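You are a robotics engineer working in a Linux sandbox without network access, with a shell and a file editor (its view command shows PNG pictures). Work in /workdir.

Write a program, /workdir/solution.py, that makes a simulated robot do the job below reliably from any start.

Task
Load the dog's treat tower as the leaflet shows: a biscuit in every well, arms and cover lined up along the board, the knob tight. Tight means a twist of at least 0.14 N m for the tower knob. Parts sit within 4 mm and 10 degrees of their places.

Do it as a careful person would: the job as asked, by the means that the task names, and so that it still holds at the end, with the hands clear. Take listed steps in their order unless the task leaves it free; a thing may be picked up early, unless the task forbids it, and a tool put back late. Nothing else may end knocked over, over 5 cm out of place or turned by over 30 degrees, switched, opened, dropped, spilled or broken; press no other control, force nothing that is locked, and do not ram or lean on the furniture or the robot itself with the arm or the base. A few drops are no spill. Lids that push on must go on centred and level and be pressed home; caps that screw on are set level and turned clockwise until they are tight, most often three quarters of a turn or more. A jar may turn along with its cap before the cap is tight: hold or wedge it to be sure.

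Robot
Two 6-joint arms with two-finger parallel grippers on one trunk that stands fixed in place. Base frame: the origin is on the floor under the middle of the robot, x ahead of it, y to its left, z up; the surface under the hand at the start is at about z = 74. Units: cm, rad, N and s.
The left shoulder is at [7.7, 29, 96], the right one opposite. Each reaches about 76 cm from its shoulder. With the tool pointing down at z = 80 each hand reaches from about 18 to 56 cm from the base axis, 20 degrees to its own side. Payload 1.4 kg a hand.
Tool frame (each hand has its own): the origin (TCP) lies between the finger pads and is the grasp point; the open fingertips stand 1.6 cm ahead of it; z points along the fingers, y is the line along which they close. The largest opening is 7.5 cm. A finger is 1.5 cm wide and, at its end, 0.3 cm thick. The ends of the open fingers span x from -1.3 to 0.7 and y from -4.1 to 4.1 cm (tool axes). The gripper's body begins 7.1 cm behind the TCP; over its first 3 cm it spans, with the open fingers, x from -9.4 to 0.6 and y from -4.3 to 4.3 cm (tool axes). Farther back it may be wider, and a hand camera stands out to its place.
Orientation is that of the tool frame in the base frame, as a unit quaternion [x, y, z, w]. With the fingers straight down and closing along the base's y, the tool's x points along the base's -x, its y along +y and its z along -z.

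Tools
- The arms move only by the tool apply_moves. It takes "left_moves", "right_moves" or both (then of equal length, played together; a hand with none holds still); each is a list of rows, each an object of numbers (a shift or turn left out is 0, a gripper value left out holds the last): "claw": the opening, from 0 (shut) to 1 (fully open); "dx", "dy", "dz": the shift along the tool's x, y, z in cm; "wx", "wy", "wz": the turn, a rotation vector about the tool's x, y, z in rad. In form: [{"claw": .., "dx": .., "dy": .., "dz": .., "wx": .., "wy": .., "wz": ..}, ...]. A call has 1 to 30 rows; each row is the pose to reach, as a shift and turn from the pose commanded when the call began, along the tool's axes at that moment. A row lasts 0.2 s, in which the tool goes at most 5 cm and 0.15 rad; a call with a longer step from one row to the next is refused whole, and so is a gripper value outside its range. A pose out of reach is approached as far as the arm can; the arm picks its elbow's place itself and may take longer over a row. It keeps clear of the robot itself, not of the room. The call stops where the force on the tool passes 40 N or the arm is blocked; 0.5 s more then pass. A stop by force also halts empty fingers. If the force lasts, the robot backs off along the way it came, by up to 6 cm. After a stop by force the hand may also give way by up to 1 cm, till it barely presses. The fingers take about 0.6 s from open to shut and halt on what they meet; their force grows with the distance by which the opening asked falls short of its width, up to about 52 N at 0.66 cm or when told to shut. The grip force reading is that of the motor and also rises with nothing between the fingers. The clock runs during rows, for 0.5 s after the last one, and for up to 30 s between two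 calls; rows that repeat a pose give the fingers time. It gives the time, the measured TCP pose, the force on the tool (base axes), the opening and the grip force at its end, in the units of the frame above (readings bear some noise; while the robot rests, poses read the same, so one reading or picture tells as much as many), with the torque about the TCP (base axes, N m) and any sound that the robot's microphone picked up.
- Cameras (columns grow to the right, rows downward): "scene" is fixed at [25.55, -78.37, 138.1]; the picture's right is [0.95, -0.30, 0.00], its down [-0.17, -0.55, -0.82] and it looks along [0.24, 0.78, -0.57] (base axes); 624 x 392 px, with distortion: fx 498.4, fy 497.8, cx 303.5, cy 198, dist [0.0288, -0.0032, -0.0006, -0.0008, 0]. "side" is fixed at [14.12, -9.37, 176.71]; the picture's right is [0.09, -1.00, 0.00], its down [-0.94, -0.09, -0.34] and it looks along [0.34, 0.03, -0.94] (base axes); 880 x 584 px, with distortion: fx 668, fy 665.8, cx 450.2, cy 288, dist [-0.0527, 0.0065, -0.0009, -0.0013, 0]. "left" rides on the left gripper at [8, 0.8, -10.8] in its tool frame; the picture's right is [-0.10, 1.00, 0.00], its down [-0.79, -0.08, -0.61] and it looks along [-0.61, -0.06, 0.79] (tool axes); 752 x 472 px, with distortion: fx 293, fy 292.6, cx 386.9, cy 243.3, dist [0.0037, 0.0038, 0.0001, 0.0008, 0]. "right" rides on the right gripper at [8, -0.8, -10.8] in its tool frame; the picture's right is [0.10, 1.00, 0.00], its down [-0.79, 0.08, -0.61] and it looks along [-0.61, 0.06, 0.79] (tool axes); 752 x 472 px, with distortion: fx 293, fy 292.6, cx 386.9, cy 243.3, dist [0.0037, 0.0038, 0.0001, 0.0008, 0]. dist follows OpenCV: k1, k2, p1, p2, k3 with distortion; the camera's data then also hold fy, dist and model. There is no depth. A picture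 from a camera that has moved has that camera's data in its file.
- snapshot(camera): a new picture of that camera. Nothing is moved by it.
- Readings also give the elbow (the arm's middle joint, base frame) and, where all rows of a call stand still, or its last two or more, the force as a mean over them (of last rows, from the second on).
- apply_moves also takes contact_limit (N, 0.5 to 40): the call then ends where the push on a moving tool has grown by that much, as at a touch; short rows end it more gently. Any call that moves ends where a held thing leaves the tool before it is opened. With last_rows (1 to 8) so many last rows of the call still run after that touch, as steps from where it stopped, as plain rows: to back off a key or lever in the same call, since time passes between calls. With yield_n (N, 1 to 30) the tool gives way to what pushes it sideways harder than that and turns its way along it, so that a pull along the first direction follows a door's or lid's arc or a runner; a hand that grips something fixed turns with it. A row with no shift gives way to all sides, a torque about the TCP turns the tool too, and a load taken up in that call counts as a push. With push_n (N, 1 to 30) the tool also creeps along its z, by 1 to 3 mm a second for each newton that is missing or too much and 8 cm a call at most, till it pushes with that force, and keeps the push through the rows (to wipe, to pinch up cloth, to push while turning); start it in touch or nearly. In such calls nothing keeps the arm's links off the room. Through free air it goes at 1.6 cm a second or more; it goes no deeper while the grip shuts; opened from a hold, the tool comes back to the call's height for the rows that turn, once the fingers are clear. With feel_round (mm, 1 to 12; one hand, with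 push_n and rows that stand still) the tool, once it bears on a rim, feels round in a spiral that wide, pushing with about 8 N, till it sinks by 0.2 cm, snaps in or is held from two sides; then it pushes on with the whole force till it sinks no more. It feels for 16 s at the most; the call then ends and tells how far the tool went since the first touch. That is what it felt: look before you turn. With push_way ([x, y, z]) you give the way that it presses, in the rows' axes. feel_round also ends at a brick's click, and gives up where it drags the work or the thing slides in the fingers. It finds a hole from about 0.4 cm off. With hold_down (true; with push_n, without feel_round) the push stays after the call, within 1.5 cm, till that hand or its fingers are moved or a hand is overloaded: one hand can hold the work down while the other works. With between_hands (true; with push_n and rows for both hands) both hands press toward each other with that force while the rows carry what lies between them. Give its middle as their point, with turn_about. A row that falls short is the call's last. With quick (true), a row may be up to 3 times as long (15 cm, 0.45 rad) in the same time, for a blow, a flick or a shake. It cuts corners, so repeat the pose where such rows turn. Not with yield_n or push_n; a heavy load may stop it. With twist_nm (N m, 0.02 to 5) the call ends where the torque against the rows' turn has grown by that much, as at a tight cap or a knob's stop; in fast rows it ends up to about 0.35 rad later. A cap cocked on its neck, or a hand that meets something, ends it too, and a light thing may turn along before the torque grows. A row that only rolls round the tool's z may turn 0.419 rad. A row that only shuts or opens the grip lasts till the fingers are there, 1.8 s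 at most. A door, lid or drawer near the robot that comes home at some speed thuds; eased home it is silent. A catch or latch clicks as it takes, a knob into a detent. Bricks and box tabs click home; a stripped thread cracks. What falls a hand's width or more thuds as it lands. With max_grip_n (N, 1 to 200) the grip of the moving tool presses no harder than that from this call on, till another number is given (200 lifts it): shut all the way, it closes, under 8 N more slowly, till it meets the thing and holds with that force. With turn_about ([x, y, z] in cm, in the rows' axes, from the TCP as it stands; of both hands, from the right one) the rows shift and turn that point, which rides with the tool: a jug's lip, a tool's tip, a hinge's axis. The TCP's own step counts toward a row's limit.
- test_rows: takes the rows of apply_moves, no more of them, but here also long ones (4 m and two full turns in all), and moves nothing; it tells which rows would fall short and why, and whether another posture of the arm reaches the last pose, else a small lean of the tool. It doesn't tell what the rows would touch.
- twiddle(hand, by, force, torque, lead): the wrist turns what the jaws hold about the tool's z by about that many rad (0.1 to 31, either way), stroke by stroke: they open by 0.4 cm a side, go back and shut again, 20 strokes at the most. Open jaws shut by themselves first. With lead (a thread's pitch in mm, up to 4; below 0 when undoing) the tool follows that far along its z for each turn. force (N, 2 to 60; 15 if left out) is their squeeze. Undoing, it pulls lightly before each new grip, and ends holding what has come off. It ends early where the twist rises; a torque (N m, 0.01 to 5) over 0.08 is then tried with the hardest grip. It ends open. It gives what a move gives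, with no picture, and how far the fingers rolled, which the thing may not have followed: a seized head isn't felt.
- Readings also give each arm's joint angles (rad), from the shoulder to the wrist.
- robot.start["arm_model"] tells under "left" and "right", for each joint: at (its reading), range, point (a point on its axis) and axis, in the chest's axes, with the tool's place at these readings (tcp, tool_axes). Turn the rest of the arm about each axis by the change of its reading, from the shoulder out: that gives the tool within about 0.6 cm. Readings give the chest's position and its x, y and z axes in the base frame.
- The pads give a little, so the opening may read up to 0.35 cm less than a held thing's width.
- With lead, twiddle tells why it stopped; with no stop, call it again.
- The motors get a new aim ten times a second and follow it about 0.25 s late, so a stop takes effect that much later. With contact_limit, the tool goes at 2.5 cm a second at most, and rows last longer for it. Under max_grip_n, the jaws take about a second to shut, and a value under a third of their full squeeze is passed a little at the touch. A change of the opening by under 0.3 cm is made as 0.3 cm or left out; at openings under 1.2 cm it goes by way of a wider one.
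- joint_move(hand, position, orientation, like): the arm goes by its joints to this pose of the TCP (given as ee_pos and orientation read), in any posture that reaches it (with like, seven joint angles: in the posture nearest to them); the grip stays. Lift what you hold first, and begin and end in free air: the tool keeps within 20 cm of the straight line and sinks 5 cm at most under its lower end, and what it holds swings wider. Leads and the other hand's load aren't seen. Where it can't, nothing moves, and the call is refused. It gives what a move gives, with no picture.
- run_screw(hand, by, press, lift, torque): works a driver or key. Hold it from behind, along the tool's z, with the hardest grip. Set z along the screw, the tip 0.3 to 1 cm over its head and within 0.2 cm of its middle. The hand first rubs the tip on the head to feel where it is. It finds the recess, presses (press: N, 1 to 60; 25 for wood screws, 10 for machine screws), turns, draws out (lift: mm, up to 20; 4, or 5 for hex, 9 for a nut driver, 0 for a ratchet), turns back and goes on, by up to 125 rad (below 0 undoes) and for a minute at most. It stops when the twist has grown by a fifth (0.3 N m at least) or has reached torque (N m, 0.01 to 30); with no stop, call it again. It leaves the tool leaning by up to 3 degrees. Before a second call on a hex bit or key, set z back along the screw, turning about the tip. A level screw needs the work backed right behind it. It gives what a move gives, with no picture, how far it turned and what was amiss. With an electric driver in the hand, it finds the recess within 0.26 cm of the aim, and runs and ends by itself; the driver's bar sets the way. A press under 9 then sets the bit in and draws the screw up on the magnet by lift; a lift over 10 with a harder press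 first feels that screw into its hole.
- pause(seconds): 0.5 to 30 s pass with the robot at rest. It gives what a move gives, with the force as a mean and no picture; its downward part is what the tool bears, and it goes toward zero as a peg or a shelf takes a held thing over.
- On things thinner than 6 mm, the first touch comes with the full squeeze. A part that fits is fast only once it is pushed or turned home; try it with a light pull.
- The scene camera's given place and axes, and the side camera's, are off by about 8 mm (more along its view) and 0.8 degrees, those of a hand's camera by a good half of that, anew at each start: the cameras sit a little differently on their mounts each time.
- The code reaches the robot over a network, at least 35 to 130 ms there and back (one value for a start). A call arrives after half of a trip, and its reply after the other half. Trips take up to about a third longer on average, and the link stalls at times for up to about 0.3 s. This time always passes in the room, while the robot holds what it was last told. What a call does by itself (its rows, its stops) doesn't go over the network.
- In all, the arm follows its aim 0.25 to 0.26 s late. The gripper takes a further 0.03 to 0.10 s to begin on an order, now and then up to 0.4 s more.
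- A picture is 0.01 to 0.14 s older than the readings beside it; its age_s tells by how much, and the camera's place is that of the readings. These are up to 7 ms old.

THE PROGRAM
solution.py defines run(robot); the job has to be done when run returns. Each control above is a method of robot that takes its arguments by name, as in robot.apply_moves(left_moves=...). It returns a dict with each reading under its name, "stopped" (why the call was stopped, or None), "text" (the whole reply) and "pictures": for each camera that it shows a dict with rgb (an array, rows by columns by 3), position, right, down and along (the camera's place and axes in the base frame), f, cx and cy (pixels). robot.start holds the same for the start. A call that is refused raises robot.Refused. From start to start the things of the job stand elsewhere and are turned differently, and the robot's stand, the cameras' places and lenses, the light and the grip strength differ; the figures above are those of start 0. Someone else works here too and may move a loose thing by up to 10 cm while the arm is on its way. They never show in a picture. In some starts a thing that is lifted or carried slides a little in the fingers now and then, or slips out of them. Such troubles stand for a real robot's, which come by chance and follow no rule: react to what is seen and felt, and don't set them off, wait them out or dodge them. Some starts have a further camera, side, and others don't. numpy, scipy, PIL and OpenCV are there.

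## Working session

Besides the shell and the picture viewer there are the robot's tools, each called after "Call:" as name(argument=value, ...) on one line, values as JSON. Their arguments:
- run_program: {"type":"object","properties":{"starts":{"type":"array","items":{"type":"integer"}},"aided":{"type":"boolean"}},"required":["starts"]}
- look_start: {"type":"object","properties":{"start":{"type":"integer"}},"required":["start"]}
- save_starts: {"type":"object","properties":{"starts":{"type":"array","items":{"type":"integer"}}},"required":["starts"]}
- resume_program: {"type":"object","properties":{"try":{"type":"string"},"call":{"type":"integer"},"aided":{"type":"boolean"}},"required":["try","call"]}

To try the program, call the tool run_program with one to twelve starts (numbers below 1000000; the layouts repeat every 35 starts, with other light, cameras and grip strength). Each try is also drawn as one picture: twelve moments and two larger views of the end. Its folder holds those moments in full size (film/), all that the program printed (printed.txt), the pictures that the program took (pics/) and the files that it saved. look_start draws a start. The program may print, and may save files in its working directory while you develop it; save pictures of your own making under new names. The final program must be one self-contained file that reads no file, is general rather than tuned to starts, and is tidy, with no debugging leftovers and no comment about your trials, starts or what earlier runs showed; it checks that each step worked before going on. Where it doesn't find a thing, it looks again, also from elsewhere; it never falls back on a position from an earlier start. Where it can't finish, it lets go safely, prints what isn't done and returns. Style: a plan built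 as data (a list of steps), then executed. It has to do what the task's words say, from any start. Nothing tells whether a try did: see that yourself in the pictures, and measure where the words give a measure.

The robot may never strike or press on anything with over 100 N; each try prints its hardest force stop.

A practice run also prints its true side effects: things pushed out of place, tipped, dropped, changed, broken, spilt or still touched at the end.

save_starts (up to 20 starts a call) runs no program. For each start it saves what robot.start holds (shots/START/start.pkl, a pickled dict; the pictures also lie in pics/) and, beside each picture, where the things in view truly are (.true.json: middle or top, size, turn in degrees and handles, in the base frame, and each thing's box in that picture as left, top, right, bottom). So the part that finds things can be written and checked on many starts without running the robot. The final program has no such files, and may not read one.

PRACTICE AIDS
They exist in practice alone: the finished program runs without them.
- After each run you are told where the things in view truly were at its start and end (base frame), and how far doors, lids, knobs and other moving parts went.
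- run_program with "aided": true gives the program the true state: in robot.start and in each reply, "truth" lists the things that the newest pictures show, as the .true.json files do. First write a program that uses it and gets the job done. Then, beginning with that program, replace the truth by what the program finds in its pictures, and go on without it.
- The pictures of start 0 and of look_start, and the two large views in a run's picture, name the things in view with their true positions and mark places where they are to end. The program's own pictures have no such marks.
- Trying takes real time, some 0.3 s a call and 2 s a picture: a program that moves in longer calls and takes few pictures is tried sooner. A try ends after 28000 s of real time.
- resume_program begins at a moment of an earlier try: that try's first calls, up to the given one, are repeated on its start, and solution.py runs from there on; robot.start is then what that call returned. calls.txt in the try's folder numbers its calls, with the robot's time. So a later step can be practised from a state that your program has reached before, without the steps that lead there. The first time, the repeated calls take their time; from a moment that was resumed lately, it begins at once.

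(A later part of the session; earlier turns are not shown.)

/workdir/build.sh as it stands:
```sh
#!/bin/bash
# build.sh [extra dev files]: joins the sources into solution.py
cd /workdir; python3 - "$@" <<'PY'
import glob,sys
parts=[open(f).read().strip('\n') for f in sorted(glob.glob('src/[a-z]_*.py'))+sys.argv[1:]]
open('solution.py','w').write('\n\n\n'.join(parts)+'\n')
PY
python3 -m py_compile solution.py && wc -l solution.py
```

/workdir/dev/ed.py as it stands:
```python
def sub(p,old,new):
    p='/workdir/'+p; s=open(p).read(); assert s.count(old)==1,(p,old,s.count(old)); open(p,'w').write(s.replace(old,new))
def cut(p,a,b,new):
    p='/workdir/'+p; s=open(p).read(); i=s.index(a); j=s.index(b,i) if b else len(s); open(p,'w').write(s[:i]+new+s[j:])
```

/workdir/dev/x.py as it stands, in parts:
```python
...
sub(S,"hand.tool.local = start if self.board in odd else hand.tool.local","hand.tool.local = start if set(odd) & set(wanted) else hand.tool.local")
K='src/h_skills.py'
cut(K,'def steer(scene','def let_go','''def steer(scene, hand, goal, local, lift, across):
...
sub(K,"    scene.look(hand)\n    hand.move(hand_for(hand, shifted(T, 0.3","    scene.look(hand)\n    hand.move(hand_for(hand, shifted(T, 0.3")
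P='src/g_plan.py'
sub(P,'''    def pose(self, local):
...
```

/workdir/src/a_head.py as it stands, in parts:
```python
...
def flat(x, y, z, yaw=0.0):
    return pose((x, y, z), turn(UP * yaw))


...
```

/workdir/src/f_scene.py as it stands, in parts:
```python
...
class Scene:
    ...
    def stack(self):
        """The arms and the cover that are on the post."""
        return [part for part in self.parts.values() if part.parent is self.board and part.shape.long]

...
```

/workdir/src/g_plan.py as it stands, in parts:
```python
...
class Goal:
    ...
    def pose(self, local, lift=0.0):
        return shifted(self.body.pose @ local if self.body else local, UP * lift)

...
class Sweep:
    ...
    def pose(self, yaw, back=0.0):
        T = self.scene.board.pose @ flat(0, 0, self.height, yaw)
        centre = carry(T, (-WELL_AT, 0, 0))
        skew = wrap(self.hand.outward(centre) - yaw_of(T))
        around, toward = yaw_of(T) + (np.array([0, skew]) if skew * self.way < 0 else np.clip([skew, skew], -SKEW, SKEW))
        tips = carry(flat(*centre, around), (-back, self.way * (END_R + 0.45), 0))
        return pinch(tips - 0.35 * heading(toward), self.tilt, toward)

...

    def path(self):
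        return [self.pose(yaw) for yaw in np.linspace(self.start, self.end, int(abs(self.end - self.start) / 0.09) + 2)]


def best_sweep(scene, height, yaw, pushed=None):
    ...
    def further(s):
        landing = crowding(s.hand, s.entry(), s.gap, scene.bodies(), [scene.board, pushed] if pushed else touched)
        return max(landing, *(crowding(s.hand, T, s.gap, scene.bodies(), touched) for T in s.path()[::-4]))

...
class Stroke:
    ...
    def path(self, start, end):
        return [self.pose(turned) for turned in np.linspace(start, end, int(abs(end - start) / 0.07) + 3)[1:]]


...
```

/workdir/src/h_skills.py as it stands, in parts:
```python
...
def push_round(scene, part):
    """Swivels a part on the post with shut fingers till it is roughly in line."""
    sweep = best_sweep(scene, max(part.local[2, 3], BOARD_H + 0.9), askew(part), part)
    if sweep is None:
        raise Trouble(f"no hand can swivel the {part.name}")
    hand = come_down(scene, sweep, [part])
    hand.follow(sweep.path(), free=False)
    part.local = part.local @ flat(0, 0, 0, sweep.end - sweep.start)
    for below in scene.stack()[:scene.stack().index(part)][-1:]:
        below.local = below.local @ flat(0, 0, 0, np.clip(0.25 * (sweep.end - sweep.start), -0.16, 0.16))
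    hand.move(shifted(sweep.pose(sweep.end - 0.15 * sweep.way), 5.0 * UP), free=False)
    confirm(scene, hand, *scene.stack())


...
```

```bash
cd /workdir; awk '$1>=140 && $1<=185' runs/046_start27/log.txt | cut -c1-230; echo; cat runs/049*/log.txt | cut -c1-230; cat src/e_hand.py
```

```text
 142   251  look 31 l d[-0.   0.1 -0.  -0.3 -0.1  0. ] board 0.86/44 yello 0.56/67 est[ 0.03 -0.01 13.28] true[ 0.1  -0.01 13.3 ] yaw 40.1/40 tilt 0.4/1 0.1s
 144   252  look 32 l d[-0.   0.1  0.2 -0.2 -0.2  0. ] board 0.87/48 yello 0.57/67 est[ 0.09  0.07 12.16] true[ 0.1  -0.01 12.2 ] yaw 39.9/40 tilt 0.1/0 0.1s
 144   252   SITS yellow arm 0.25 [-0.12 -0.   -0.69] [-0.7, 0.5, -0.5]
 147   257  look 33 l d[-0.  -0.  -0.   0.2 -0.1 -0. ] board 0.78/49 yello 0.56/61 est[-0.04  0.07  6.89] true[-0.01 -0.1   6.8 ] yaw 39.7/40 tilt 0.4/0 0.1s
 147   257   SITS yellow arm -0.9 [-0.01 -0.08  0.04] [-1.8, 0.9, -0.3]
 147   257  slid in 17 calls [ 0.06  0.05 -0.04 -0.08  0.36  0.31] [-1.8, 0.9, -0.3]
 150   260  look 34 l d[ 0.1 -0.  -0.2 -0.1  0.2  0. ] board 0.81/62 yello 0.59/80 yaw 40.7/40 0.1s
 150   260 STEP line_up 3.0
 150   260  sweep push left [221. 180.  40.]
 152   264  look 35 l d[-0.   0.3 -0.2  0.4  0.3 -0.1] board 0.82/90 yello 0.67/108 yaw 40.7/40 0.2s
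 156   271  look 36 l d[ 0.   0.1  0.  -0.1  0.1  0. ] board 0.87/81 blue  0.93/62 yaw -7.5/-8 yello 0.72/111 yaw 3.5/3 0.1s
 156   271  sweep gather 2 left [178. 180.  40.]
 158   276  look 37 l d[ 0.   0.2 -0.3  0.1  0.4 -0.2] board 0.80/86 blue  0.74/46 yaw -7.5/-8 yello 0.72/87 yaw 3.6/3 0.2s
 163   283  look 38 l d[ 0.1  0.5 -0.   0.3 -0.2 -0.1] board 0.80/89 0.1s
 173   296  look 39 l d[-0.  -0.5  0.  -0.3  0.6 -0.2] board 0.82/75 blue  0.82/48 yaw -6.5/-7 yello 0.67/101 yaw -6.4/-7 0.1s
 173   296  sweep gather 2 left [174. 180.  40.]
 175   299  look 40 l d[ 0.1  0.3 -0.2  0.1  0.7 -0.3] board 0.83/80 blue  0.76/44 yaw -6.6/-7 yello 0.66/89 yaw -6.4/-7 0.2s
 181   308  look 41 l d[ 0.   0.4 -0.   0.4 -0.6  0.1] board 0.79/90 0.1s

 150     0  sweep push left [221. 180.  40.]
 152   264  look 1 l d[-0.   0.3 -0.2  0.5  0.2  0. ] board 0.83/91 yello 0.74/108 yaw 40.7/40 0.1s
 152   264   BIS [-6.73  0.24] [6.87 0.04]
 157   278  look 2 l d[ 0.   0.   0.  -0.1  0.2 -0. ] board 0.84/82 blue  0.87/53 yaw -0.8/-1 yello 0.79/111 yaw 4.7/5 0.1s
 157   278   BIS [-6.72  0.22] [6.86 0.06]
 157   278  sweep gather 1 left [185. 180.  40.]
 159   282  look 3 l d[-0.   0.2 -0.2  0.2  0.4 -0.2] board 0.79/86 yello 0.78/84 yaw 4.8/5 0.1s
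 159   282   BIS [-6.72  0.22] [6.86 0.06]
 164   290  look 4 l d[-0.1 -0.1 -0.   0.  -0.  -0.1] board 0.68/216 0.1s
 164   290   BIS [-6.72  0.22] [6.86 0.06]
 171   297  look 5 l d[ 0.1  0.  -0.   0.1  0.1  0.1] board 0.80/82 blue  0.80/46 yaw -1.0/-2 yello 0.76/87 yaw -0.1/-1 0.1s
 171   297   BIS [-6.73  0.1 ] [6.85 0.08]
# ---------------------------------------------------------------- motion
# For each joint: stiffness (N cm/rad), half the band in which friction holds it, how far it sags,
# half its backlash, and the scatter of a small step (rad).
STIFFNESS = np.array([8000, 8000, 8000, 1000, 1000, 1000.0])
FRICTION = np.array([0.007, 0.027, 0.015, 0.017, 0.014, 0.014])
SAG = np.array([0, 0.006, 0.003, 0.0015, 0.001, 0])
BACKLASH = np.array([0.001, 0, 0, 0, 0.0025, 0.0015])
SCATTER = np.array([0.0012, 0.004, 0.005, 0.003, 0.0015, 0.0015])
LEAD = {1: FRICTION - SAG, -1: -FRICTION - SAG}  # how far the aim has to be ahead of a joint, either way
LEAD_DOUBT = 0.5 * FRICTION + 0.004


class Trouble(Exception):
    """A step didn't go as planned."""


def between(a, b, shift=4.0, angle=0.12):
    """Poses on the straight way from a to b, no more than so far apart."""
    step = twist(a, b)
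    n = max(1, int(np.ceil(max(length(step[:3]) / shift, length(step[3:]) / angle))))
    return [twisted(a, step * (i + 1) / n) for i in range(n)]


def eased(a, b, shift=4.0, angle=0.12):
    """The same way, slowing down toward its end."""
    step = twist(a, b)
    n = int(np.ceil(1.5 * max(length(step[:3]) / shift, length(step[3:]) / angle))) + 2
    t = (np.arange(n) + 1) / n
    return [twisted(a, step * k) for k in t * t * (3 - 2 * t)]


def gripper(tool, gap):
    """The two fingers and the palm."""
    fingers = [Body("finger", pose((0, s * gap / 2, 0)), FINGERS[s], "dark", tool) for s in (-1, 1)]
    return fingers + [Body("palm", pose(), PALM, None, tool)]


class Hand:
    """One arm: where its tool truly is, and moves that allow for its soft, sticking joints."""

    def __init__(self, robot, side):
        self.robot, self.side, self.sign = robot, side, 1 if side == "left" else -1
        self.chain = Chain(robot.start, side)
        self.base = self.chain.points[0] * (1, 1, 0)
        self.offset, self.shift, self.fix = np.zeros(6), np.zeros(3), np.zeros(6)
        self.lead = dict(LEAD)
        self.links = self.chain.rest
        self.held = None
        self.tool = Body("tool", pose())
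        self.mount = inverse(self.reading(robot.start)) @ camera_pose(robot.start["pictures"][side])
        self.camera = Body("camera", self.mount, parent=self.tool)
        self.cast = colour_cast(robot.start["pictures"][side]["rgb"])
        self.read(robot.start)
        self.home, self.aim, self.adrift = self.motors, self.chain.forward(self.motors), True

    def reading(self, reply):
        return pose(reply[self.side + "_ee_pos"], Rotation.from_quat(reply[self.side + "_orientation"]).as_matrix())

    def read(self, reply):
        """Takes over the readings; the tool's place refines the coarse joint angles."""
        q = np.array(reply[self.side + "_joint angles"])[self.chain.moving]
        T, J = self.chain.jacobian(q)
        weighed = J.T * np.repeat([1 / 0.02, 1 / 0.0015], 3) ** 2
        self.motors = q + np.linalg.solve(weighed @ J + np.eye(6) / 0.0008 ** 2, weighed @ twist(T, self.reading(reply)))
        self.links = np.clip(self.links, self.motors - BACKLASH, self.motors + BACKLASH)
        self.gap, self.squeeze = reply[self.side + "_finger_gap"], reply[self.side + "_grip_force"]
        self.torque = reply[self.side + "_wrist_torque"]
        self.tool.local = twisted(self.modelled(), self.fix)

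    def adjust(self, offset):
        """Sets the joints' offsets. Those of the wrist leave the tool's place at the start as it was read."""
        turned = self.chain.forward(self.home + offset * (0, 0, 0, 1, 1, 1))
        self.offset, self.shift = offset, twist(turned, self.chain.forward(self.home))[:3]
        self.forget()

    def forget(self):
        """Drops the correction from the last picture, which holds only nearby."""
        self.fix = np.zeros(6)
        self.tool.local = self.modelled()

    def modelled(self, links=None):
        return shifted(self.chain.forward((self.links if links is None else links) + self.offset), self.shift)

    def angles(self, T):
        return self.chain.solve(shifted(twisted(T, -self.fix), -self.shift)) - self.offset

    def room(self, T):
        return self.chain.room(self.angles(T))

    def outward(self, p):
        return np.arctan2(p[1] - self.base[1], p[0] - self.base[0])

    def picture(self):
        return dict(self.robot.snapshot(camera=self.side)["pictures"][self.side], cast=self.cast)

    def bend(self, q, force=(0, 0, 0)):
        """How far the aim must lead the joints to bear what is held, and to push with a force."""
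        T, J = self.chain.jacobian(q)
        wrench = np.r_[force, 0, 0, 0.0]
        if self.held:
            lift = UP * self.held.shape.weight
            wrench += np.r_[lift, cross(T[:3, :3] @ self.held.local[:3, 3], lift)]
        return J.T @ wrench / STIFFNESS

    def centred(self, q):
        """The aim at which friction holds the motors at q most surely."""
        return q + (self.lead[1] + self.lead[-1]) / 2 + self.bend(q)

    def synchronise(self):
        """In free air, makes the commanded pose known again by commanding the present one."""
        aim = self.chain.forward(self.centred(self.motors))
        reply = self.robot.joint_move(hand=self.side, position=aim[:3, 3].tolist(),
                                      orientation=Rotation.from_matrix(aim[:3, :3]).as_quat().tolist())
        self.aim, self.adrift = aim, False
        self.read(reply)

    def send(self, aims, gap=None):
        """Commands joint angles, a row each, and with them an opening."""
        rows, last = [], self.aim
        for q in aims:
            T = self.chain.forward(np.clip(q, self.chain.low, self.chain.high))
            rows += between(last, T, 4.8, 0.14)
            last = T
        for first in range(0, len(rows), 30):
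            moves = []
            for T in rows[first:first + 30]:
                step = inverse(self.aim) @ T
                numbers = np.r_[step[:3, 3], turn_vector(step[:3, :3])].tolist()
                moves.append(dict(zip(("dx", "dy", "dz", "wx", "wy", "wz"), numbers)))
                if gap is not None:
                    moves[-1]["claw"] = gap / FULL_GAP
            if not self.command(moves, T):
                raise Trouble(f"the {self.side} hand fell short")

    def command(self, moves, aim):
        """Plays rows that end at an aim; says whether that was within reach."""
        reply = self.robot.apply_moves(**{self.side + "_moves": moves})
        self.aim = self.reading(reply) if reply["stopped"] else aim
        self.read(reply)
        if self.held and "left the tool" in (reply["stopped"] or ""):
            self.lose()
        if short := "out of reach" in reply["text"]:
            self.aim, self.adrift = self.chain.forward(self.centred(self.motors)), True
        if reply["stopped"]:
            raise Trouble(reply["stopped"])
        return not short

    def lose(self):
        self.held.lose()
        self.held = None

    def aims(self, path, force=(0, 0, 0)):
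        """Aims that lead each joint along a path by its friction and its backlash."""
        trail, slack, out = self.links, self.motors - self.links, []
        for q in path:
            trail = np.clip(trail, q - 0.002, q + 0.002)
            way = np.where(np.abs(q - trail) > 0.001, np.sign(q - trail), 0)
            slack = np.where(way, way * BACKLASH, slack)
            lead = (self.lead[1] * (1 + way) + self.lead[-1] * (1 - way)) / 2
            out.append(q + slack + lead + self.bend(q, force))
        return out, way, q + slack

    def run(self, path, gap=None, free=True):
        """Follows a path of joint angles; in free air, learns each joint's lead from where it stops."""
        before = self.motors
        aims, way, motors = self.aims(path)
        aims += [aims[-1], self.centred(motors)]
        self.links = path[-1]
        self.send(aims, gap)
        if free and not self.adrift:
            short = np.clip(motors - self.motors, -0.012, 0.012)
            rate = np.where(np.abs(motors - before) > 0.015, 0.4, 0.15)
            for s in (1, -1):
                lead = self.lead[s] + short * rate * np.where(way == s, 1, 0.3 * np.abs(way))
                self.lead[s] = np.clip(lead, LEAD[s] - LEAD_DOUBT, LEAD[s] + LEAD_DOUBT)

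    def follow(self, poses, gap=None, free=True):
        path = [self.angles(T) for T in poses]
        if min(self.chain.room(q) for q in path) < min(-0.04, self.chain.room(self.links) - 0.02):
            raise Trouble(f"the {self.side} hand doesn't reach that far")
        self.run(path, gap, free)

    def move(self, target, gap=None, free=True, pace=4.0):
        self.follow(eased(self.tool.pose, target, pace), gap, free)

    def settle(self, target, across=0.1, height=0.2, angle=0.025, body=None, tries=6):
        """Small steps, by the joints that make them best, till the tool or what it holds is at a pose."""
        body = body or self.tool
        allowed = np.array([across, across, height, angle, angle, 1.5 * angle])
        for attempt in range(tries + 1):
            miss = twist(body.pose, target) / allowed
            if max(length(miss[:2]), abs(miss[2]), length(miss[3:5]), abs(miss[5])) < 1:
                return True
            if attempt < tries:
                T, J = self.chain.jacobian(self.links + self.offset)
                J[:3] += np.cross(J[3:].T, body.place - self.tool.place).T
                self.run([self.links + surest_step(J / allowed[:, None], miss)] * 2)
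        return False

    def dip(self, depth, sway=0.0):
        """Goes down, or up, by the shoulder alone, which presses only lightly; then sways to both sides."""
        J = self.chain.jacobian(self.links + self.offset)[1]
        steps = [(0.0, k * depth) for k in np.linspace(0.15, 1, 7)]
        steps += [(sway * np.sin(phase), depth) for phase in np.linspace(0, 2 * np.pi, 23 if sway else 1)]
        path = [self.links + (aside / length(J[:3, 0]), -down / J[2, 1], 0, 0, 0, 0) for aside, down in steps]
        aims = self.aims(path, -UP * (depth > 0))[0]
        self.links = path[-1]
        self.send(aims)

    def grip(self, gap):
        """Opens or shuts the fingers where they are."""
        for _ in range(3):
            before = self.gap
            self.command([{"claw": gap / FULL_GAP}], self.aim)
            if abs(self.gap - gap) < 0.15 or abs(self.gap - before) < 0.05:
                break

    def grip_lightly(self, width):
        """Holds a brittle thing with a few newtons.

        Asked for less than the thing's width, the gripper may squeeze fully. So it is asked for the smallest
        change that it doesn't leave out; it makes that as 0.3 cm, which ends just inside the width.
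        """
        self.grip(width + 0.17)
        start = self.gap
        for change in (0.2, 0.22):
            self.grip(start - change)
            if self.gap < start - 0.1:
                break


def surest_step(J, miss):
    """The joint steps that leave the least miss, counting the scatter of each joint that is moved."""
    best, least = None, np.inf
    for choice in range(1, 64):
        moved = (choice >> np.arange(6)) & 1 > 0
        step = np.zeros(6)
        step[moved] = np.linalg.solve(J[:, moved].T @ J[:, moved] + 100 * np.eye(moved.sum()), J[:, moved].T @ miss)
        left = length(miss - J @ step) ** 2 + ((J * SCATTER)[:, moved] ** 2).sum()
        if left < least and np.abs(step[moved]).min() > 0.0012:
            best, least = step, left
    return np.zeros(6) if best is None else best
```

```bash
cd /workdir/dev; python - <<'E'
from ed import *
sub('src/g_plan.py','''    def path(self):
        return [self.pose(yaw) for yaw in np.linspace(self.start, self.end, int(abs(self.end - self.start) / 0.09) + 2)]
''','''    def path(self, step=0.02):
        """In small steps, as a part that is swivelled fast drags the one below along."""
        return [self.pose(yaw) for yaw in np.linspace(self.start, self.end, int(abs(self.end - self.start) / step) + 2)]
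''')
sub('src/g_plan.py','for T in s.path()[::-4]))','for T in s.path(0.09)[::-4]))')
sub('src/h_skills.py','''    for below in scene.stack()[:scene.stack().index(part)][-1:]:
        below.local = below.local @ flat(0, 0, 0, np.clip(0.25 * (sweep.end - sweep.start), -0.16, 0.16))
''','')
E
cd ..; cat dev/wrap.py; cat src/f_scene.py; ./build.sh dev/wrap.py; ls runs | sed 's/_start/ /' | awk '{a[$2]=a[$2]" "$1} END{for(k in a) print k":"a[k]}' | sort -n
```

```text
# ================= development logging
import pickle as _pk, time as _tm, os as _os
np.set_printoptions(precision=2, suppress=True, linewidth=170)
_F = open('log.txt', 'w'); _ST = dict(n=0, calls=0, t=0, truth=None, pic=None); _os.makedirs('looks', exist_ok=True)
def say(*a): print('%4d %5.0f' % (_ST['calls'], _ST['t']), *a, file=_F, flush=True)
class _Robot:
    def __init__(s, r): s.r, s.start, s.Refused = r, r.start, r.Refused
    def __getattr__(s, name):
        def call(**k):
            _ST['calls'] += 1
            o = getattr(s.r, name)(**k); _ST['t'] = o.get('time', _ST['t']); _ST['last'] = _ST.get('last', {}) | o
            if name == 'snapshot': _ST['truth'] = o.get('truth'); _ST['pic'] = o['pictures'][k['camera']]
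            if _ST.get('verbose') and name != 'snapshot':
                h = 'left' if 'left_moves' in k else 'right'; say('   ', name[:5], len(k.get(h + '_moves', [])), 'gap', o[h + '_finger_gap'], 'grip', o[h + '_grip_force'], 'z', o[h + '_ee_pos'][2], 'F', o[h + '_wrist_force'])
            if o.get('stopped'): say('STOP', o['stopped'])
            if 'out of reach' in o.get('text', ''): i = o['text'].index('out of reach'); say('SHORT', name, len(k.get('left_moves') or k.get('right_moves') or []), o['text'][max(0, i - 200):i + 200].replace('\n', ' '))
            for key in o:
                if 'sound' in key or 'heard' in key: say('SOUND', key, o[key])
            return o
        return call
_KEY = {'board': 'treat', 'blue arm': 'blue', 'yellow arm': 'yellow', 'green arm': 'green', 'cover': 'white', 'knob': 'tower', 'biscuit': 'dog'}
def _true(t):
    c = [x for x in _ST['truth'] or [] if x['name'].startswith(_KEY[t.name])]
    return min(c, key=lambda x: length(np.array(x['centre']) - carry(t.pose, (0, 0, t.shape.height / 2)))) if c else None
def _tp(x): return flat(*x['centre'][:2], x['foot_top_z'][0], np.radians(x['yaw']))
def _state(S):
    return dict(laid=[t.laid for t in S.things], things=[(t.known, t.local, None if t.parent is None else S.things.index(t.parent) if t.parent in S.things else [h.tool for h in S.hands].index(t.parent) - 2) for t in S.things],
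                hands=[{k: getattr(h, k) for k in ('offset', 'shift', 'fix', 'links', 'motors', 'gap', 'home', 'aim', 'lead', 'adrift')} | dict(mount=h.camera.local) for h in S.hands])
_look = Scene.look
def look(S, hand, *wanted):
    st = _state(S); before = hand.tool.pose; t0 = _tm.process_time(); held = hand.held; was = held and held.local
    try: _look(S, hand, *wanted)
    finally:
        _ST['n'] += 1; p = dict(_ST['pic']); p['rgb'] = cv2.imencode('.jpg', p['rgb'], [1, 97])[1]
        _pk.dump((st, hand.side, [S.things.index(w) for w in wanted], p, _ST['truth']), open('looks/%03d.pkl' % _ST['n'], 'wb'))
        out = []; b = _true(S.board)
        for w in dict.fromkeys(wanted):
            x = _true(w); s = '%s %.2f/%d' % (w.name[:5], w.support, w.seen)
            if x and b and w.parent is not None:
                B = _tp(b); B = B @ flat(0, 0, 0, np.pi * (abs(wrap(yaw_of(B) - yaw_of(S.board.pose))) > 1.5))
                e = inverse(S.board.pose) @ w.pose; c = carry(inverse(B), x['centre']); ec = carry(e, (0, 0, w.shape.height / 2))
                if w.shape.long and not w.held: s += ' yaw %.1f/%.0f' % (np.degrees(wrap(yaw_of(e), np.pi)), np.degrees(wrap(np.radians(x['yaw']) - yaw_of(B), np.pi)))
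                else: s += ' est%s true%s yaw %.1f/%.0f tilt %.1f/%s' % (ec, c, np.degrees(wrap(yaw_of(e), np.pi)), np.degrees(wrap(np.radians(x['yaw']) - yaw_of(B), np.pi)), np.degrees(np.arccos(min(1, e[2, 2]))), x['tilt'])
            out.append(s)
        if held and held.held and length(twist(was, held.local) * [1, 1, 1, 5, 5, 5]) > 0.4: out.append('SLID %s' % ((inverse(was) @ held.local)[:3, 3].round(2),) + ' %.1f' % np.degrees(length(twist(was, held.local)[3:])))
        say(' look', _ST['n'], hand.side[0], 'd%s' % (twist(before, hand.tool.pose) * [1, 1, 1, 57, 57, 57]).round(1), *out, '%.1fs' % (_tm.process_time() - t0))
Scene.look = look
_calibrate = Scene.calibrate
def calibrate(S, shots):
    _pk.dump([(s.hand.side, s.links, s.gap, dict(s.picture, rgb=cv2.imencode('.jpg', s.picture['rgb'], [1, 97])[1])) for s in shots], open('survey_%04d.pkl' % _ST['calls'], 'wb'))
    return _calibrate(S, shots)
Scene.calibrate = calibrate
_locate = Scene.locate
def locate(S, things, views, **k):
    many = len(views) > 1 and len(things) < 11; st = _state(S)
    if many: _pk.dump((st, [(s.hand.side, s.links, s.gap, dict(s.picture, rgb=cv2.imencode('.jpg', s.picture['rgb'], [1, 97])[1])) for s in views]), open('tour_%04d.pkl' % _ST['calls'], 'wb'))
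    _locate(S, things, views, **k)
    for t, (known, local, _) in zip(S.things, st['things']):
        if t in things and len(things) < 11 and (many or not t.known or length(t.place - local[:3, 3]) > 1): say(' locate', t.name, len(views), 'from', local[:3, 3], 'to', t.known and t.place, t.parent and t.parent.name, '%.2f' % t.support)
Scene.locate = locate
def _restore(S, st):
    for h, d in zip(S.hands, st['hands']):
        for k, v in d.items(): setattr(h, k, v)
        h.camera.local = d['mount']; h.tool.local = twisted(h.modelled(), h.fix); h.held = None
    for t, (known, local, parent) in zip(S.things, st['things']):
        t.known, t.local = known, local
        t.parent = None if parent is None else S.things[parent] if parent >= 0 else S.hands[parent + 2].tool
        if parent is not None and parent < 0: S.hands[parent + 2].held = t
    for t, l in zip(S.things, st.get('laid') or [t.local for t in S.things]): t.laid = l
_attempt = attempt
def attempt(scene, title, step, *d):
    say('STEP', step.__name__, *d); _ST['S'] = scene
    r = _attempt(scene, title, step, *d)
    if step is survey: say(' offsets', *[np.degrees(h.offset).round(1) for h in scene.hands], 'known', sum(t.known for t in scene.things))
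    _pk.dump((_state(scene), _ST['calls']), open('state_%04d.pkl' % _ST['calls'], 'wb'))
    return r
_take = take
def take(scene, thing, hand, grip, *a):
    say(' take', thing.name, hand.side, 'tilt %.0f' % np.degrees(np.arccos(-grip[2, 2])), thing.place)
    try: _take(scene, thing, hand, grip, *a)
    finally: say('  gap', hand.gap, _ST['last'].get(hand.side + '_grip_force'))
_slide = slide_down
def slide_down(scene, hand, goal, local):
    c = _ST['calls']; _slide(scene, hand, goal, local); say(' slid in', _ST['calls'] - c, 'calls', twist(hand.held.pose, goal.pose(local)) * [1, 1, 1, 57, 57, 57], _ST['last'][hand.side + '_wrist_force'])
_sits = sits
def sits(scene, hand, goal, local, depth):
    r = _sits(scene, hand, goal, local, depth); say('  SITS' if r else '  SITS NOT', hand.held.name, depth, (inverse(goal.pose(local)) @ hand.held.pose)[:3, 3], _ST['last'][hand.side + '_wrist_force']); return r
_come = come_down
def come_down(scene, w, layers):
    if w: say(' sweep', 'push' if w.way else 'gather %d' % len(layers), w.hand.side, np.degrees([w.start, w.end, w.tilt]).round())
    return _come(scene, w, layers)
_drag = drag
def drag(scene, part): say(' drag', part.name); _drag(scene, part)
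_setd = set_down
def set_down(*a): say(' set_down'); _setd(*a)
_turn = turn_knob
def turn_knob(scene, stroke):
    M = []; h = stroke.hand
    def follow(*a, **k): Hand.follow(h, *a, **k); M.append(h.torque[2])
    h.follow = follow
    try: return _turn(scene, stroke)
    finally:
        del h.follow
        if M: say(' stroke', h.side[0], np.degrees([stroke.tilt, stroke.arc]).round(), 'left %.2f' % (stroke.knob.local[2, 3] - scene.top()), 'M %.2f %.2f' % (min(M), np.median(M)), M[-10:] if max(M) > 0.2 else max(M))
_init = Trouble.__init__
def _tinit(s, *a): say('TROUBLE', *a); _init(s, *a)
Trouble.__init__ = _tinit
_run = run
def run(robot):
    _ST['quiet'] = 1
    _pk.dump({k: v if k != 'pictures' else {c: dict(p, rgb=p['rgb'][::8, ::8].copy()) for c, p in v.items()} for k, v in robot.start.items() if k not in ('truth', 'text')}, open('start.pkl', 'wb'))
    _run(_Robot(robot)); say('END cpu %.0f' % _tm.process_time())
# ---------------------------------------------------------------- the scene
# Places for the left hand (the right one mirrors them): x, y, z, heading and tilt in degrees, opening.
PARK = (32, 36, 100, 0, 10, FULL_GAP)
LOOKOUTS = [(38, 14, 101, -20, 5, 0.0), (46, 10, 99, -25, 18, FULL_GAP), (52, 17, 94, -30, 36, 3.0),
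            (49, 34, 99, 0, 18, 0.0), PARK]
LYING = np.array([1, 1, 0, 0, 0, 0.08])
HAND_DOUBT = np.array([0.3, 0.3, 0.3, 0.007, 0.007, 0.007])
OFFSET_DOUBT = np.repeat([0.006, 0.05], 3)
HAND_MISSES = [(x, y, z) for x in (-1.2, 0, 1.2) for y in (-1.0, 0, 1.0) for z in (-0.7, 0)]
PLAIN = 0.27  # the share of its outline that has to fit for a thing to count as seen
SYMMETRY = {"board": 2, "arm": 2, "cover": 2, "biscuit": 24, "knob": 24}


def station(hand, place):
    x, y, z, yaw, tilt, _ = place
    return tool_pose((x, y * hand.sign, z), np.radians(yaw) * hand.sign, np.radians(tilt))


class Thing(Body):
    """A part of the job. Its parent is the tool that holds it or the part it sits on; on the table it has none."""

    def __init__(self, name, kind, colour):
        super().__init__(name, pose(), SHAPES[kind], colour)
        self.kind, self.known, self.laid = kind, False, self.local

    @property
    def held(self):
        return self.parent is not None and self.parent.name == "tool"

    def lay(self, T, parent=None):
        self.parent, self.known = parent, True
        self.local = self.laid = T if parent is None else inverse(parent.pose) @ T

    def lose(self):
        """Notes that it is gone from its place, and has to be looked for."""
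        self.local, self.parent, self.known = flat(*self.place[:2], TABLE, yaw_of(self.pose)), None, False

    def face(self, yaw):
        """Renames its axes, so that x points as nearly to a heading as its symmetry allows."""
        off = yaw - yaw_of(self.pose)
        self.local = self.local @ flat(0, 0, 0, off - wrap(off, 2 * np.pi / SYMMETRY[self.kind]))

    def leeway(self):
        """How far a picture may correct its pose. The board is held firmest, as the hands go by it."""
        if self.parent is None:
            shift = 0.12 if self.kind == "board" else 0.25
            return np.array([shift, shift, 0, 0, 0, 0.03 * self.shape.long])
        if self.kind == "biscuit":
            return np.array([0.18, 0.2, 0.4, 0, 0, 0] if self.held else [0.3, 0.3, 0.2, 0, 0, 0])
        if self.held:
            return np.array([0.5, 0.2, 0.4, 0.02, 0.09, 0.02])
        return np.array([0, 0, 0.1 * (self.kind == "knob"), 0, 0, 0.08])

    def guesses(self):
        """Where else it may be, after a slide in the fingers or a turn on the post."""
        if not self.shape.long:
            return [self.local @ pose(UP * z) for z in (-0.5, -1.0) if self.held]
        if self.held:
            return [self.local @ pose((x, 0, z), turn([0, pitch, 0])) for x in (-1, 0, 1) for z in (0, -0.6)
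                    for pitch in (-0.3, -0.15, 0, 0.15, 0.3)]
        return [self.local @ flat(0, 0, 0, yaw) for yaw in TURNS[:18]]


class Shot(View):
    """A hand's picture that keeps its own copy of the hand, so that the hand may move on."""

    def __init__(self, hand, picture):
        self.hand, self.picture, self.links, self.gap = hand, picture, hand.links, hand.gap
        self.tool = Body("tool", hand.tool.pose)
        super().__init__(picture, Body("camera", hand.camera.local, parent=self.tool), gripper(self.tool, hand.gap))

    def reset(self):
        self.tool.local, self.camera.local = self.hand.modelled(self.links), self.hand.camera.local


def fit_mount(hand, shots):
    """Finds from the fingers' outlines where the camera sits on the hand."""
    camera = Body("camera", pose())
    tool = Body("tool", inverse(hand.mount), parent=camera)
    views = [View(shot.picture, camera, gripper(tool, shot.gap)) for shot in shots]
    fit({view: view.blockers[:2] for view in views}, {tool: np.repeat([0.5, 0.006], 3)}, reach=18)
    hand.camera.local = inverse(tool.local)


def fit_offsets(hands, board, seen):
    """Finds the joints' offsets from tool poses seen relative to the board; returns the board's pose."""
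    def misses(x):
        for hand, offset in zip(hands, x[3:].reshape(2, 6)):
            hand.adjust(offset)
        rows = [twist(shot.hand.modelled(shot.links), flat(x[0], x[1], TABLE, x[2]) @ T) for shot, T in seen.items()]
        return np.r_[(np.array(rows) / np.repeat([0.2, 0.006], 3)).ravel(), x[3:] / np.tile(OFFSET_DOUBT, 2)]

    start = np.r_[board.place[:2], yaw_of(board.pose), hands[0].offset, hands[1].offset]
    most = np.r_[np.full(3, np.inf), 4 * np.tile(OFFSET_DOUBT, 2)]
    x = least_squares(misses, start, bounds=(-most, most), loss="soft_l1", x_scale=np.r_[1, 1, np.full(13, 0.02)]).x
    misses(x)
    return flat(x[0], x[1], TABLE, x[2])


class Scene:
    """The hands and the things of the job, as the hand cameras have seen them."""

    def __init__(self, robot):
        self.robot = robot
        self.hands = [Hand(robot, "left"), Hand(robot, "right")]
        self.board = Thing("board", "board", "wood")
        self.post = Body("post", pose(), SHAPES["post"], "steel", self.board)
        self.parts = {name: Thing(name, kind, colour) for name, kind, colour in (
            ("blue arm", "arm", "blue"), ("yellow arm", "arm", "yellow"), ("green arm", "arm", "green"),
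            ("cover", "cover", "white"), ("knob", "knob", "red"))}
        self.biscuits = [Thing("biscuit", "biscuit", "biscuit") for _ in range(6)]
        self.things = [self.board, *self.parts.values(), *self.biscuits]

    def bodies(self, *without):
        """What is known to be on the table or in a hand, but for some things and all that sits on them."""
        known = [thing for thing in self.things if thing.known and not set(without) & set(thing.chain())]
        return known + [self.post] * (self.board in known)

    def stack(self):
        """The arms and the cover that are on the post."""
        return [part for part in self.parts.values() if part.parent is self.board and part.shape.long]

    def tower(self):
        return [self.board, self.post, *self.stack()]

    def top(self):
        """The height of the stack's top above the table."""
        return BOARD_H + sum(part.shape.height for part in self.stack())

    def in_well(self, arm, end):
        return next((b for b in self.biscuits if b.parent is arm and b.local[0, 3] * end > 0), None)

    def board_in(self, shot):
        """The tool's pose relative to the board, if the shot shows the board well."""
        board = Thing("board", "board", "wood")
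        shown = {shot: [board, Body("post", pose(), SHAPES["post"], "steel", board)]}
        shot.reset()
        spots = [T for T, _ in sightings(shot, board, [], 2)]
        for T in [self.board.pose] * self.board.known + [T @ flat(0, 0, 0, yaw) for yaw in TURNS[:18:3] for T in spots]:
            shot.reset()
            board.lay(T)
            for _ in range(4):
                fit(shown, {board: LYING * 2, shot.tool: HAND_DOUBT * 6}, reach=18)
            if board.support > 0.5 and board.seen > 40:
                if not self.board.known:
                    self.board.lay(board.pose)
                board.face(yaw_of(self.board.pose))
                return inverse(board.pose) @ shot.tool.pose
        return None

    def calibrate(self, shots):
        """Finds the cameras' mounts, the joints' offsets and all things; says whether the shots agree."""
        for thing in self.things:
            thing.known = False
        for hand in self.hands:
            fit_mount(hand, [shot for shot in shots if shot.hand is hand])
        for _ in range(2):
            seen = {shot: T for shot in shots if (T := self.board_in(shot)) is not None}
            if len({shot.hand for shot in seen}) < 2:
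                return False
            self.board.lay(fit_offsets(self.hands, self.board, seen))
        for shot in shots:
            shot.reset()
        for doubt in (HAND_DOUBT, HAND_DOUBT * 3):
            self.refine(shots, self.things, doubt, reach=14)
            self.locate([thing for thing in self.things if not thing.known], shots)
        edges = self.refine(shots, self.things, HAND_DOUBT * 3, reach=14)
        if any(e.misses(2.0)[2].sum() < 0.45 * e.weight.sum() for e in edges if e.body is self.board and e.weight.sum() > 30):
            return False
        back = inverse(self.board.pose)
        change = fit_offsets(self.hands, self.board, {shot: back @ shot.tool.pose for shot in shots}) @ back
        for thing in self.things:
            thing.local = change @ thing.local
        return True

    def seats(self, thing):
        """The poses on the tower, each with its parent, into which a thing may have fallen from where it was lost."""
        if thing.kind == "biscuit":
            seats = [(arm.pose @ flat(end * WELL_AT, 0, ARM_H - WELL_DEPTH), arm) for arm in self.stack()[-1:]
                     for end in (1, -1) if not self.in_well(arm, end)]
        elif thing.kind == "knob":
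            seats = [(self.board.pose @ flat(0, 0, STUD_TOP - 0.3), self.board)]
        else:
            seats = [(flat(*self.board.place[:2], TABLE + self.top(), yaw_of(thing.pose) + aside), self.board)
                     for aside in (0, -0.2, 0.2)]
        return [(T, parent) for T, parent in seats if self.board.known and length(twist(T, thing.pose)[:2]) < 3]

    def spots(self, thing, views, count):
        """The likeliest poses of a loose thing: on the table or, if it was lost above them, on the board or the stack."""
        others = self.bodies()
        found = [s for view in views for s in sightings(view, thing, others, count)]
        if clearance(thing.place, [self.board]) < 0:
            for floor in [self.board, *self.stack()[-1:]]:
                height = floor.place[2] + floor.shape.height
                beside = [body for body in others if body.place[2] + body.shape.height > height + 0.1]
                found += [(T, score) for view in views for T, score in sightings(view, thing, beside, count, height)
                          if clearance(T[:3, 3] - 0.3 * UP, [floor]) < 0]
        spots = []
        for T, _ in sorted(found, key=lambda s: -s[1]):
            if all(length(twist(T, other) * (1, 1, 1, 8, 8, 8)) > 1.2 for other in spots):
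                spots.append(T)
        return spots[:count + 8]

    def bears_out(self, thing, T, parent, views):
        """Whether the views show a thing at or near a pose; if so, it is known to be there."""
        was = thing.local
        thing.lay(T, parent)
        thing.face(yaw_of(was))
        shown = [body for body in self.bodies() if thing in body.chain()]
        fit({view: shown for view in views}, {thing: thing.leeway() if parent else LYING}, self.bodies(), reach=14)
        if thing.support < 0.45 or thing.seen < 4 or not parent and clearance(thing.place + UP, self.bodies(thing)) < 0.8:
            thing.local, thing.parent, thing.known = was, None, False
        return thing.known

    def locate(self, things, views, within=np.inf):
        """Searches the views for things that are missing, within a distance of where each was."""
        for thing in things:
            thing.known = False
        for thing in things:
            any(self.bears_out(thing, T, parent, views) for T, parent in self.seats(thing))
        for colour in dict.fromkeys(thing.colour for thing in things if not thing.known):
            wanted = [thing for thing in things if thing.colour == colour and not thing.known]
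            for T in self.spots(wanted[0], views, len(wanted) + 2):
                if wanted and length(twist(T, wanted[0].pose)[:2]) < within and self.bears_out(wanted[0], T, None, views):
                    wanted.pop(0)

    def refine(self, views, aimed_at=(), doubt=HAND_DOUBT, reach=17):
        """Fits the hands and the known things. Only what the views are aimed at, and bear out, keeps its new pose."""
        before = {thing: thing.local for thing in self.things if thing.known}
        doubts = {view.camera.parent: doubt for view in views} | {thing: thing.leeway() for thing in before}
        edges = fit({view: self.bodies() for view in views}, doubts, reach=reach)
        if merit(self.tower()) > self.board.support:
            self.board.support, self.board.seen = merit(self.tower()), sum(body.seen for body in self.tower())
        for thing, local in before.items():
            if thing.support < PLAIN or thing.seen < 4 or not set(aimed_at) & set(thing.chain()):
                thing.local = local
        return edges

    def reconsider(self, view, wanted, node, doubt, guesses, bodies):
        """Where some bodies fit badly, tries other poses for a hand or a thing, and keeps one that is clearly better."""
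        if merit(bodies) < 0.42:
            best, most = node.local, merit(bodies) + 0.13
            for node.local in guesses:
                fit({view: bodies}, {node: doubt}, self.bodies())
                if merit(bodies) > most and sum(body.seen for body in bodies) > 8:
                    best, most = node.local, merit(bodies)
            node.local = best
            self.refine([view], wanted)

    def look(self, hand, *wanted):
        """Corrects a hand and the wanted things from a picture, and searches it for what has been moved."""
        view, start, held = View(hand.picture(), hand.camera, gripper(hand.tool, hand.gap)), hand.tool.local, hand.held
        if held in self.biscuits:
            held.local = held.laid
        self.refine([view], wanted)
        if held in wanted:
            self.reconsider(view, wanted, held, held.leeway(), held.guesses(), [held])
        if wanted:
            guesses = [shifted(start, miss) for miss in HAND_MISSES]
            self.reconsider(view, wanted, hand.tool, HAND_DOUBT, guesses, self.bodies(hand.tool))
        odd = [thing for thing in self.things[1:] if thing.parent is None and (
            thing in wanted and not (thing.known and thing.support > 0.5)
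            or thing.known and thing.seen > 12 and thing.support < 0.2)]
        if odd:
            hand.tool.local = start if set(odd) & set(wanted) else hand.tool.local
            for thing in odd:
                local, support = thing.local, thing.support * thing.known
                self.locate([thing], [view], within=13.0)
                if support > max(PLAIN, thing.support * thing.known - 0.05):
                    thing.lay(local)
            self.refine([view], wanted)
        for part in self.stack():
            if part in wanted and self.board.known and part.seen > 8:
                self.reconsider(view, wanted, part, part.leeway(), part.guesses(), [part])
        hand.fix = twist(hand.modelled(), hand.tool.pose)
        for thing in wanted:
            felt = thing is held and thing.kind == "biscuit" and hand.squeeze > 0.6
            if not thing.known or thing.support < PLAIN and not felt:
                thing.known = thing.parent is not None and not thing.held
                raise Trouble(f"the {thing.name} isn't where it was")
1963 solution.py
0: 004 005 006 007 008 009 010 037 042
1: 006 012 016 019 026
2: 012 017 018 037 046
3: 011
4: 007 012 013 014 015 019 022 023 024 025 026 027 028 029 030 031 032 033 034 035 036 037 042
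5: 012 019 042 046
6: 011 037 046 047
7: 011
8: 019 020 021 026 037 042
12: 037 038 039 040 041 042 046
14: 011
15: 037 042 043 044 045
19: 011 026 042
21: 046
23: 011 042 046
27: 011 037 046 049
31: 011 046 048
35: 007
```

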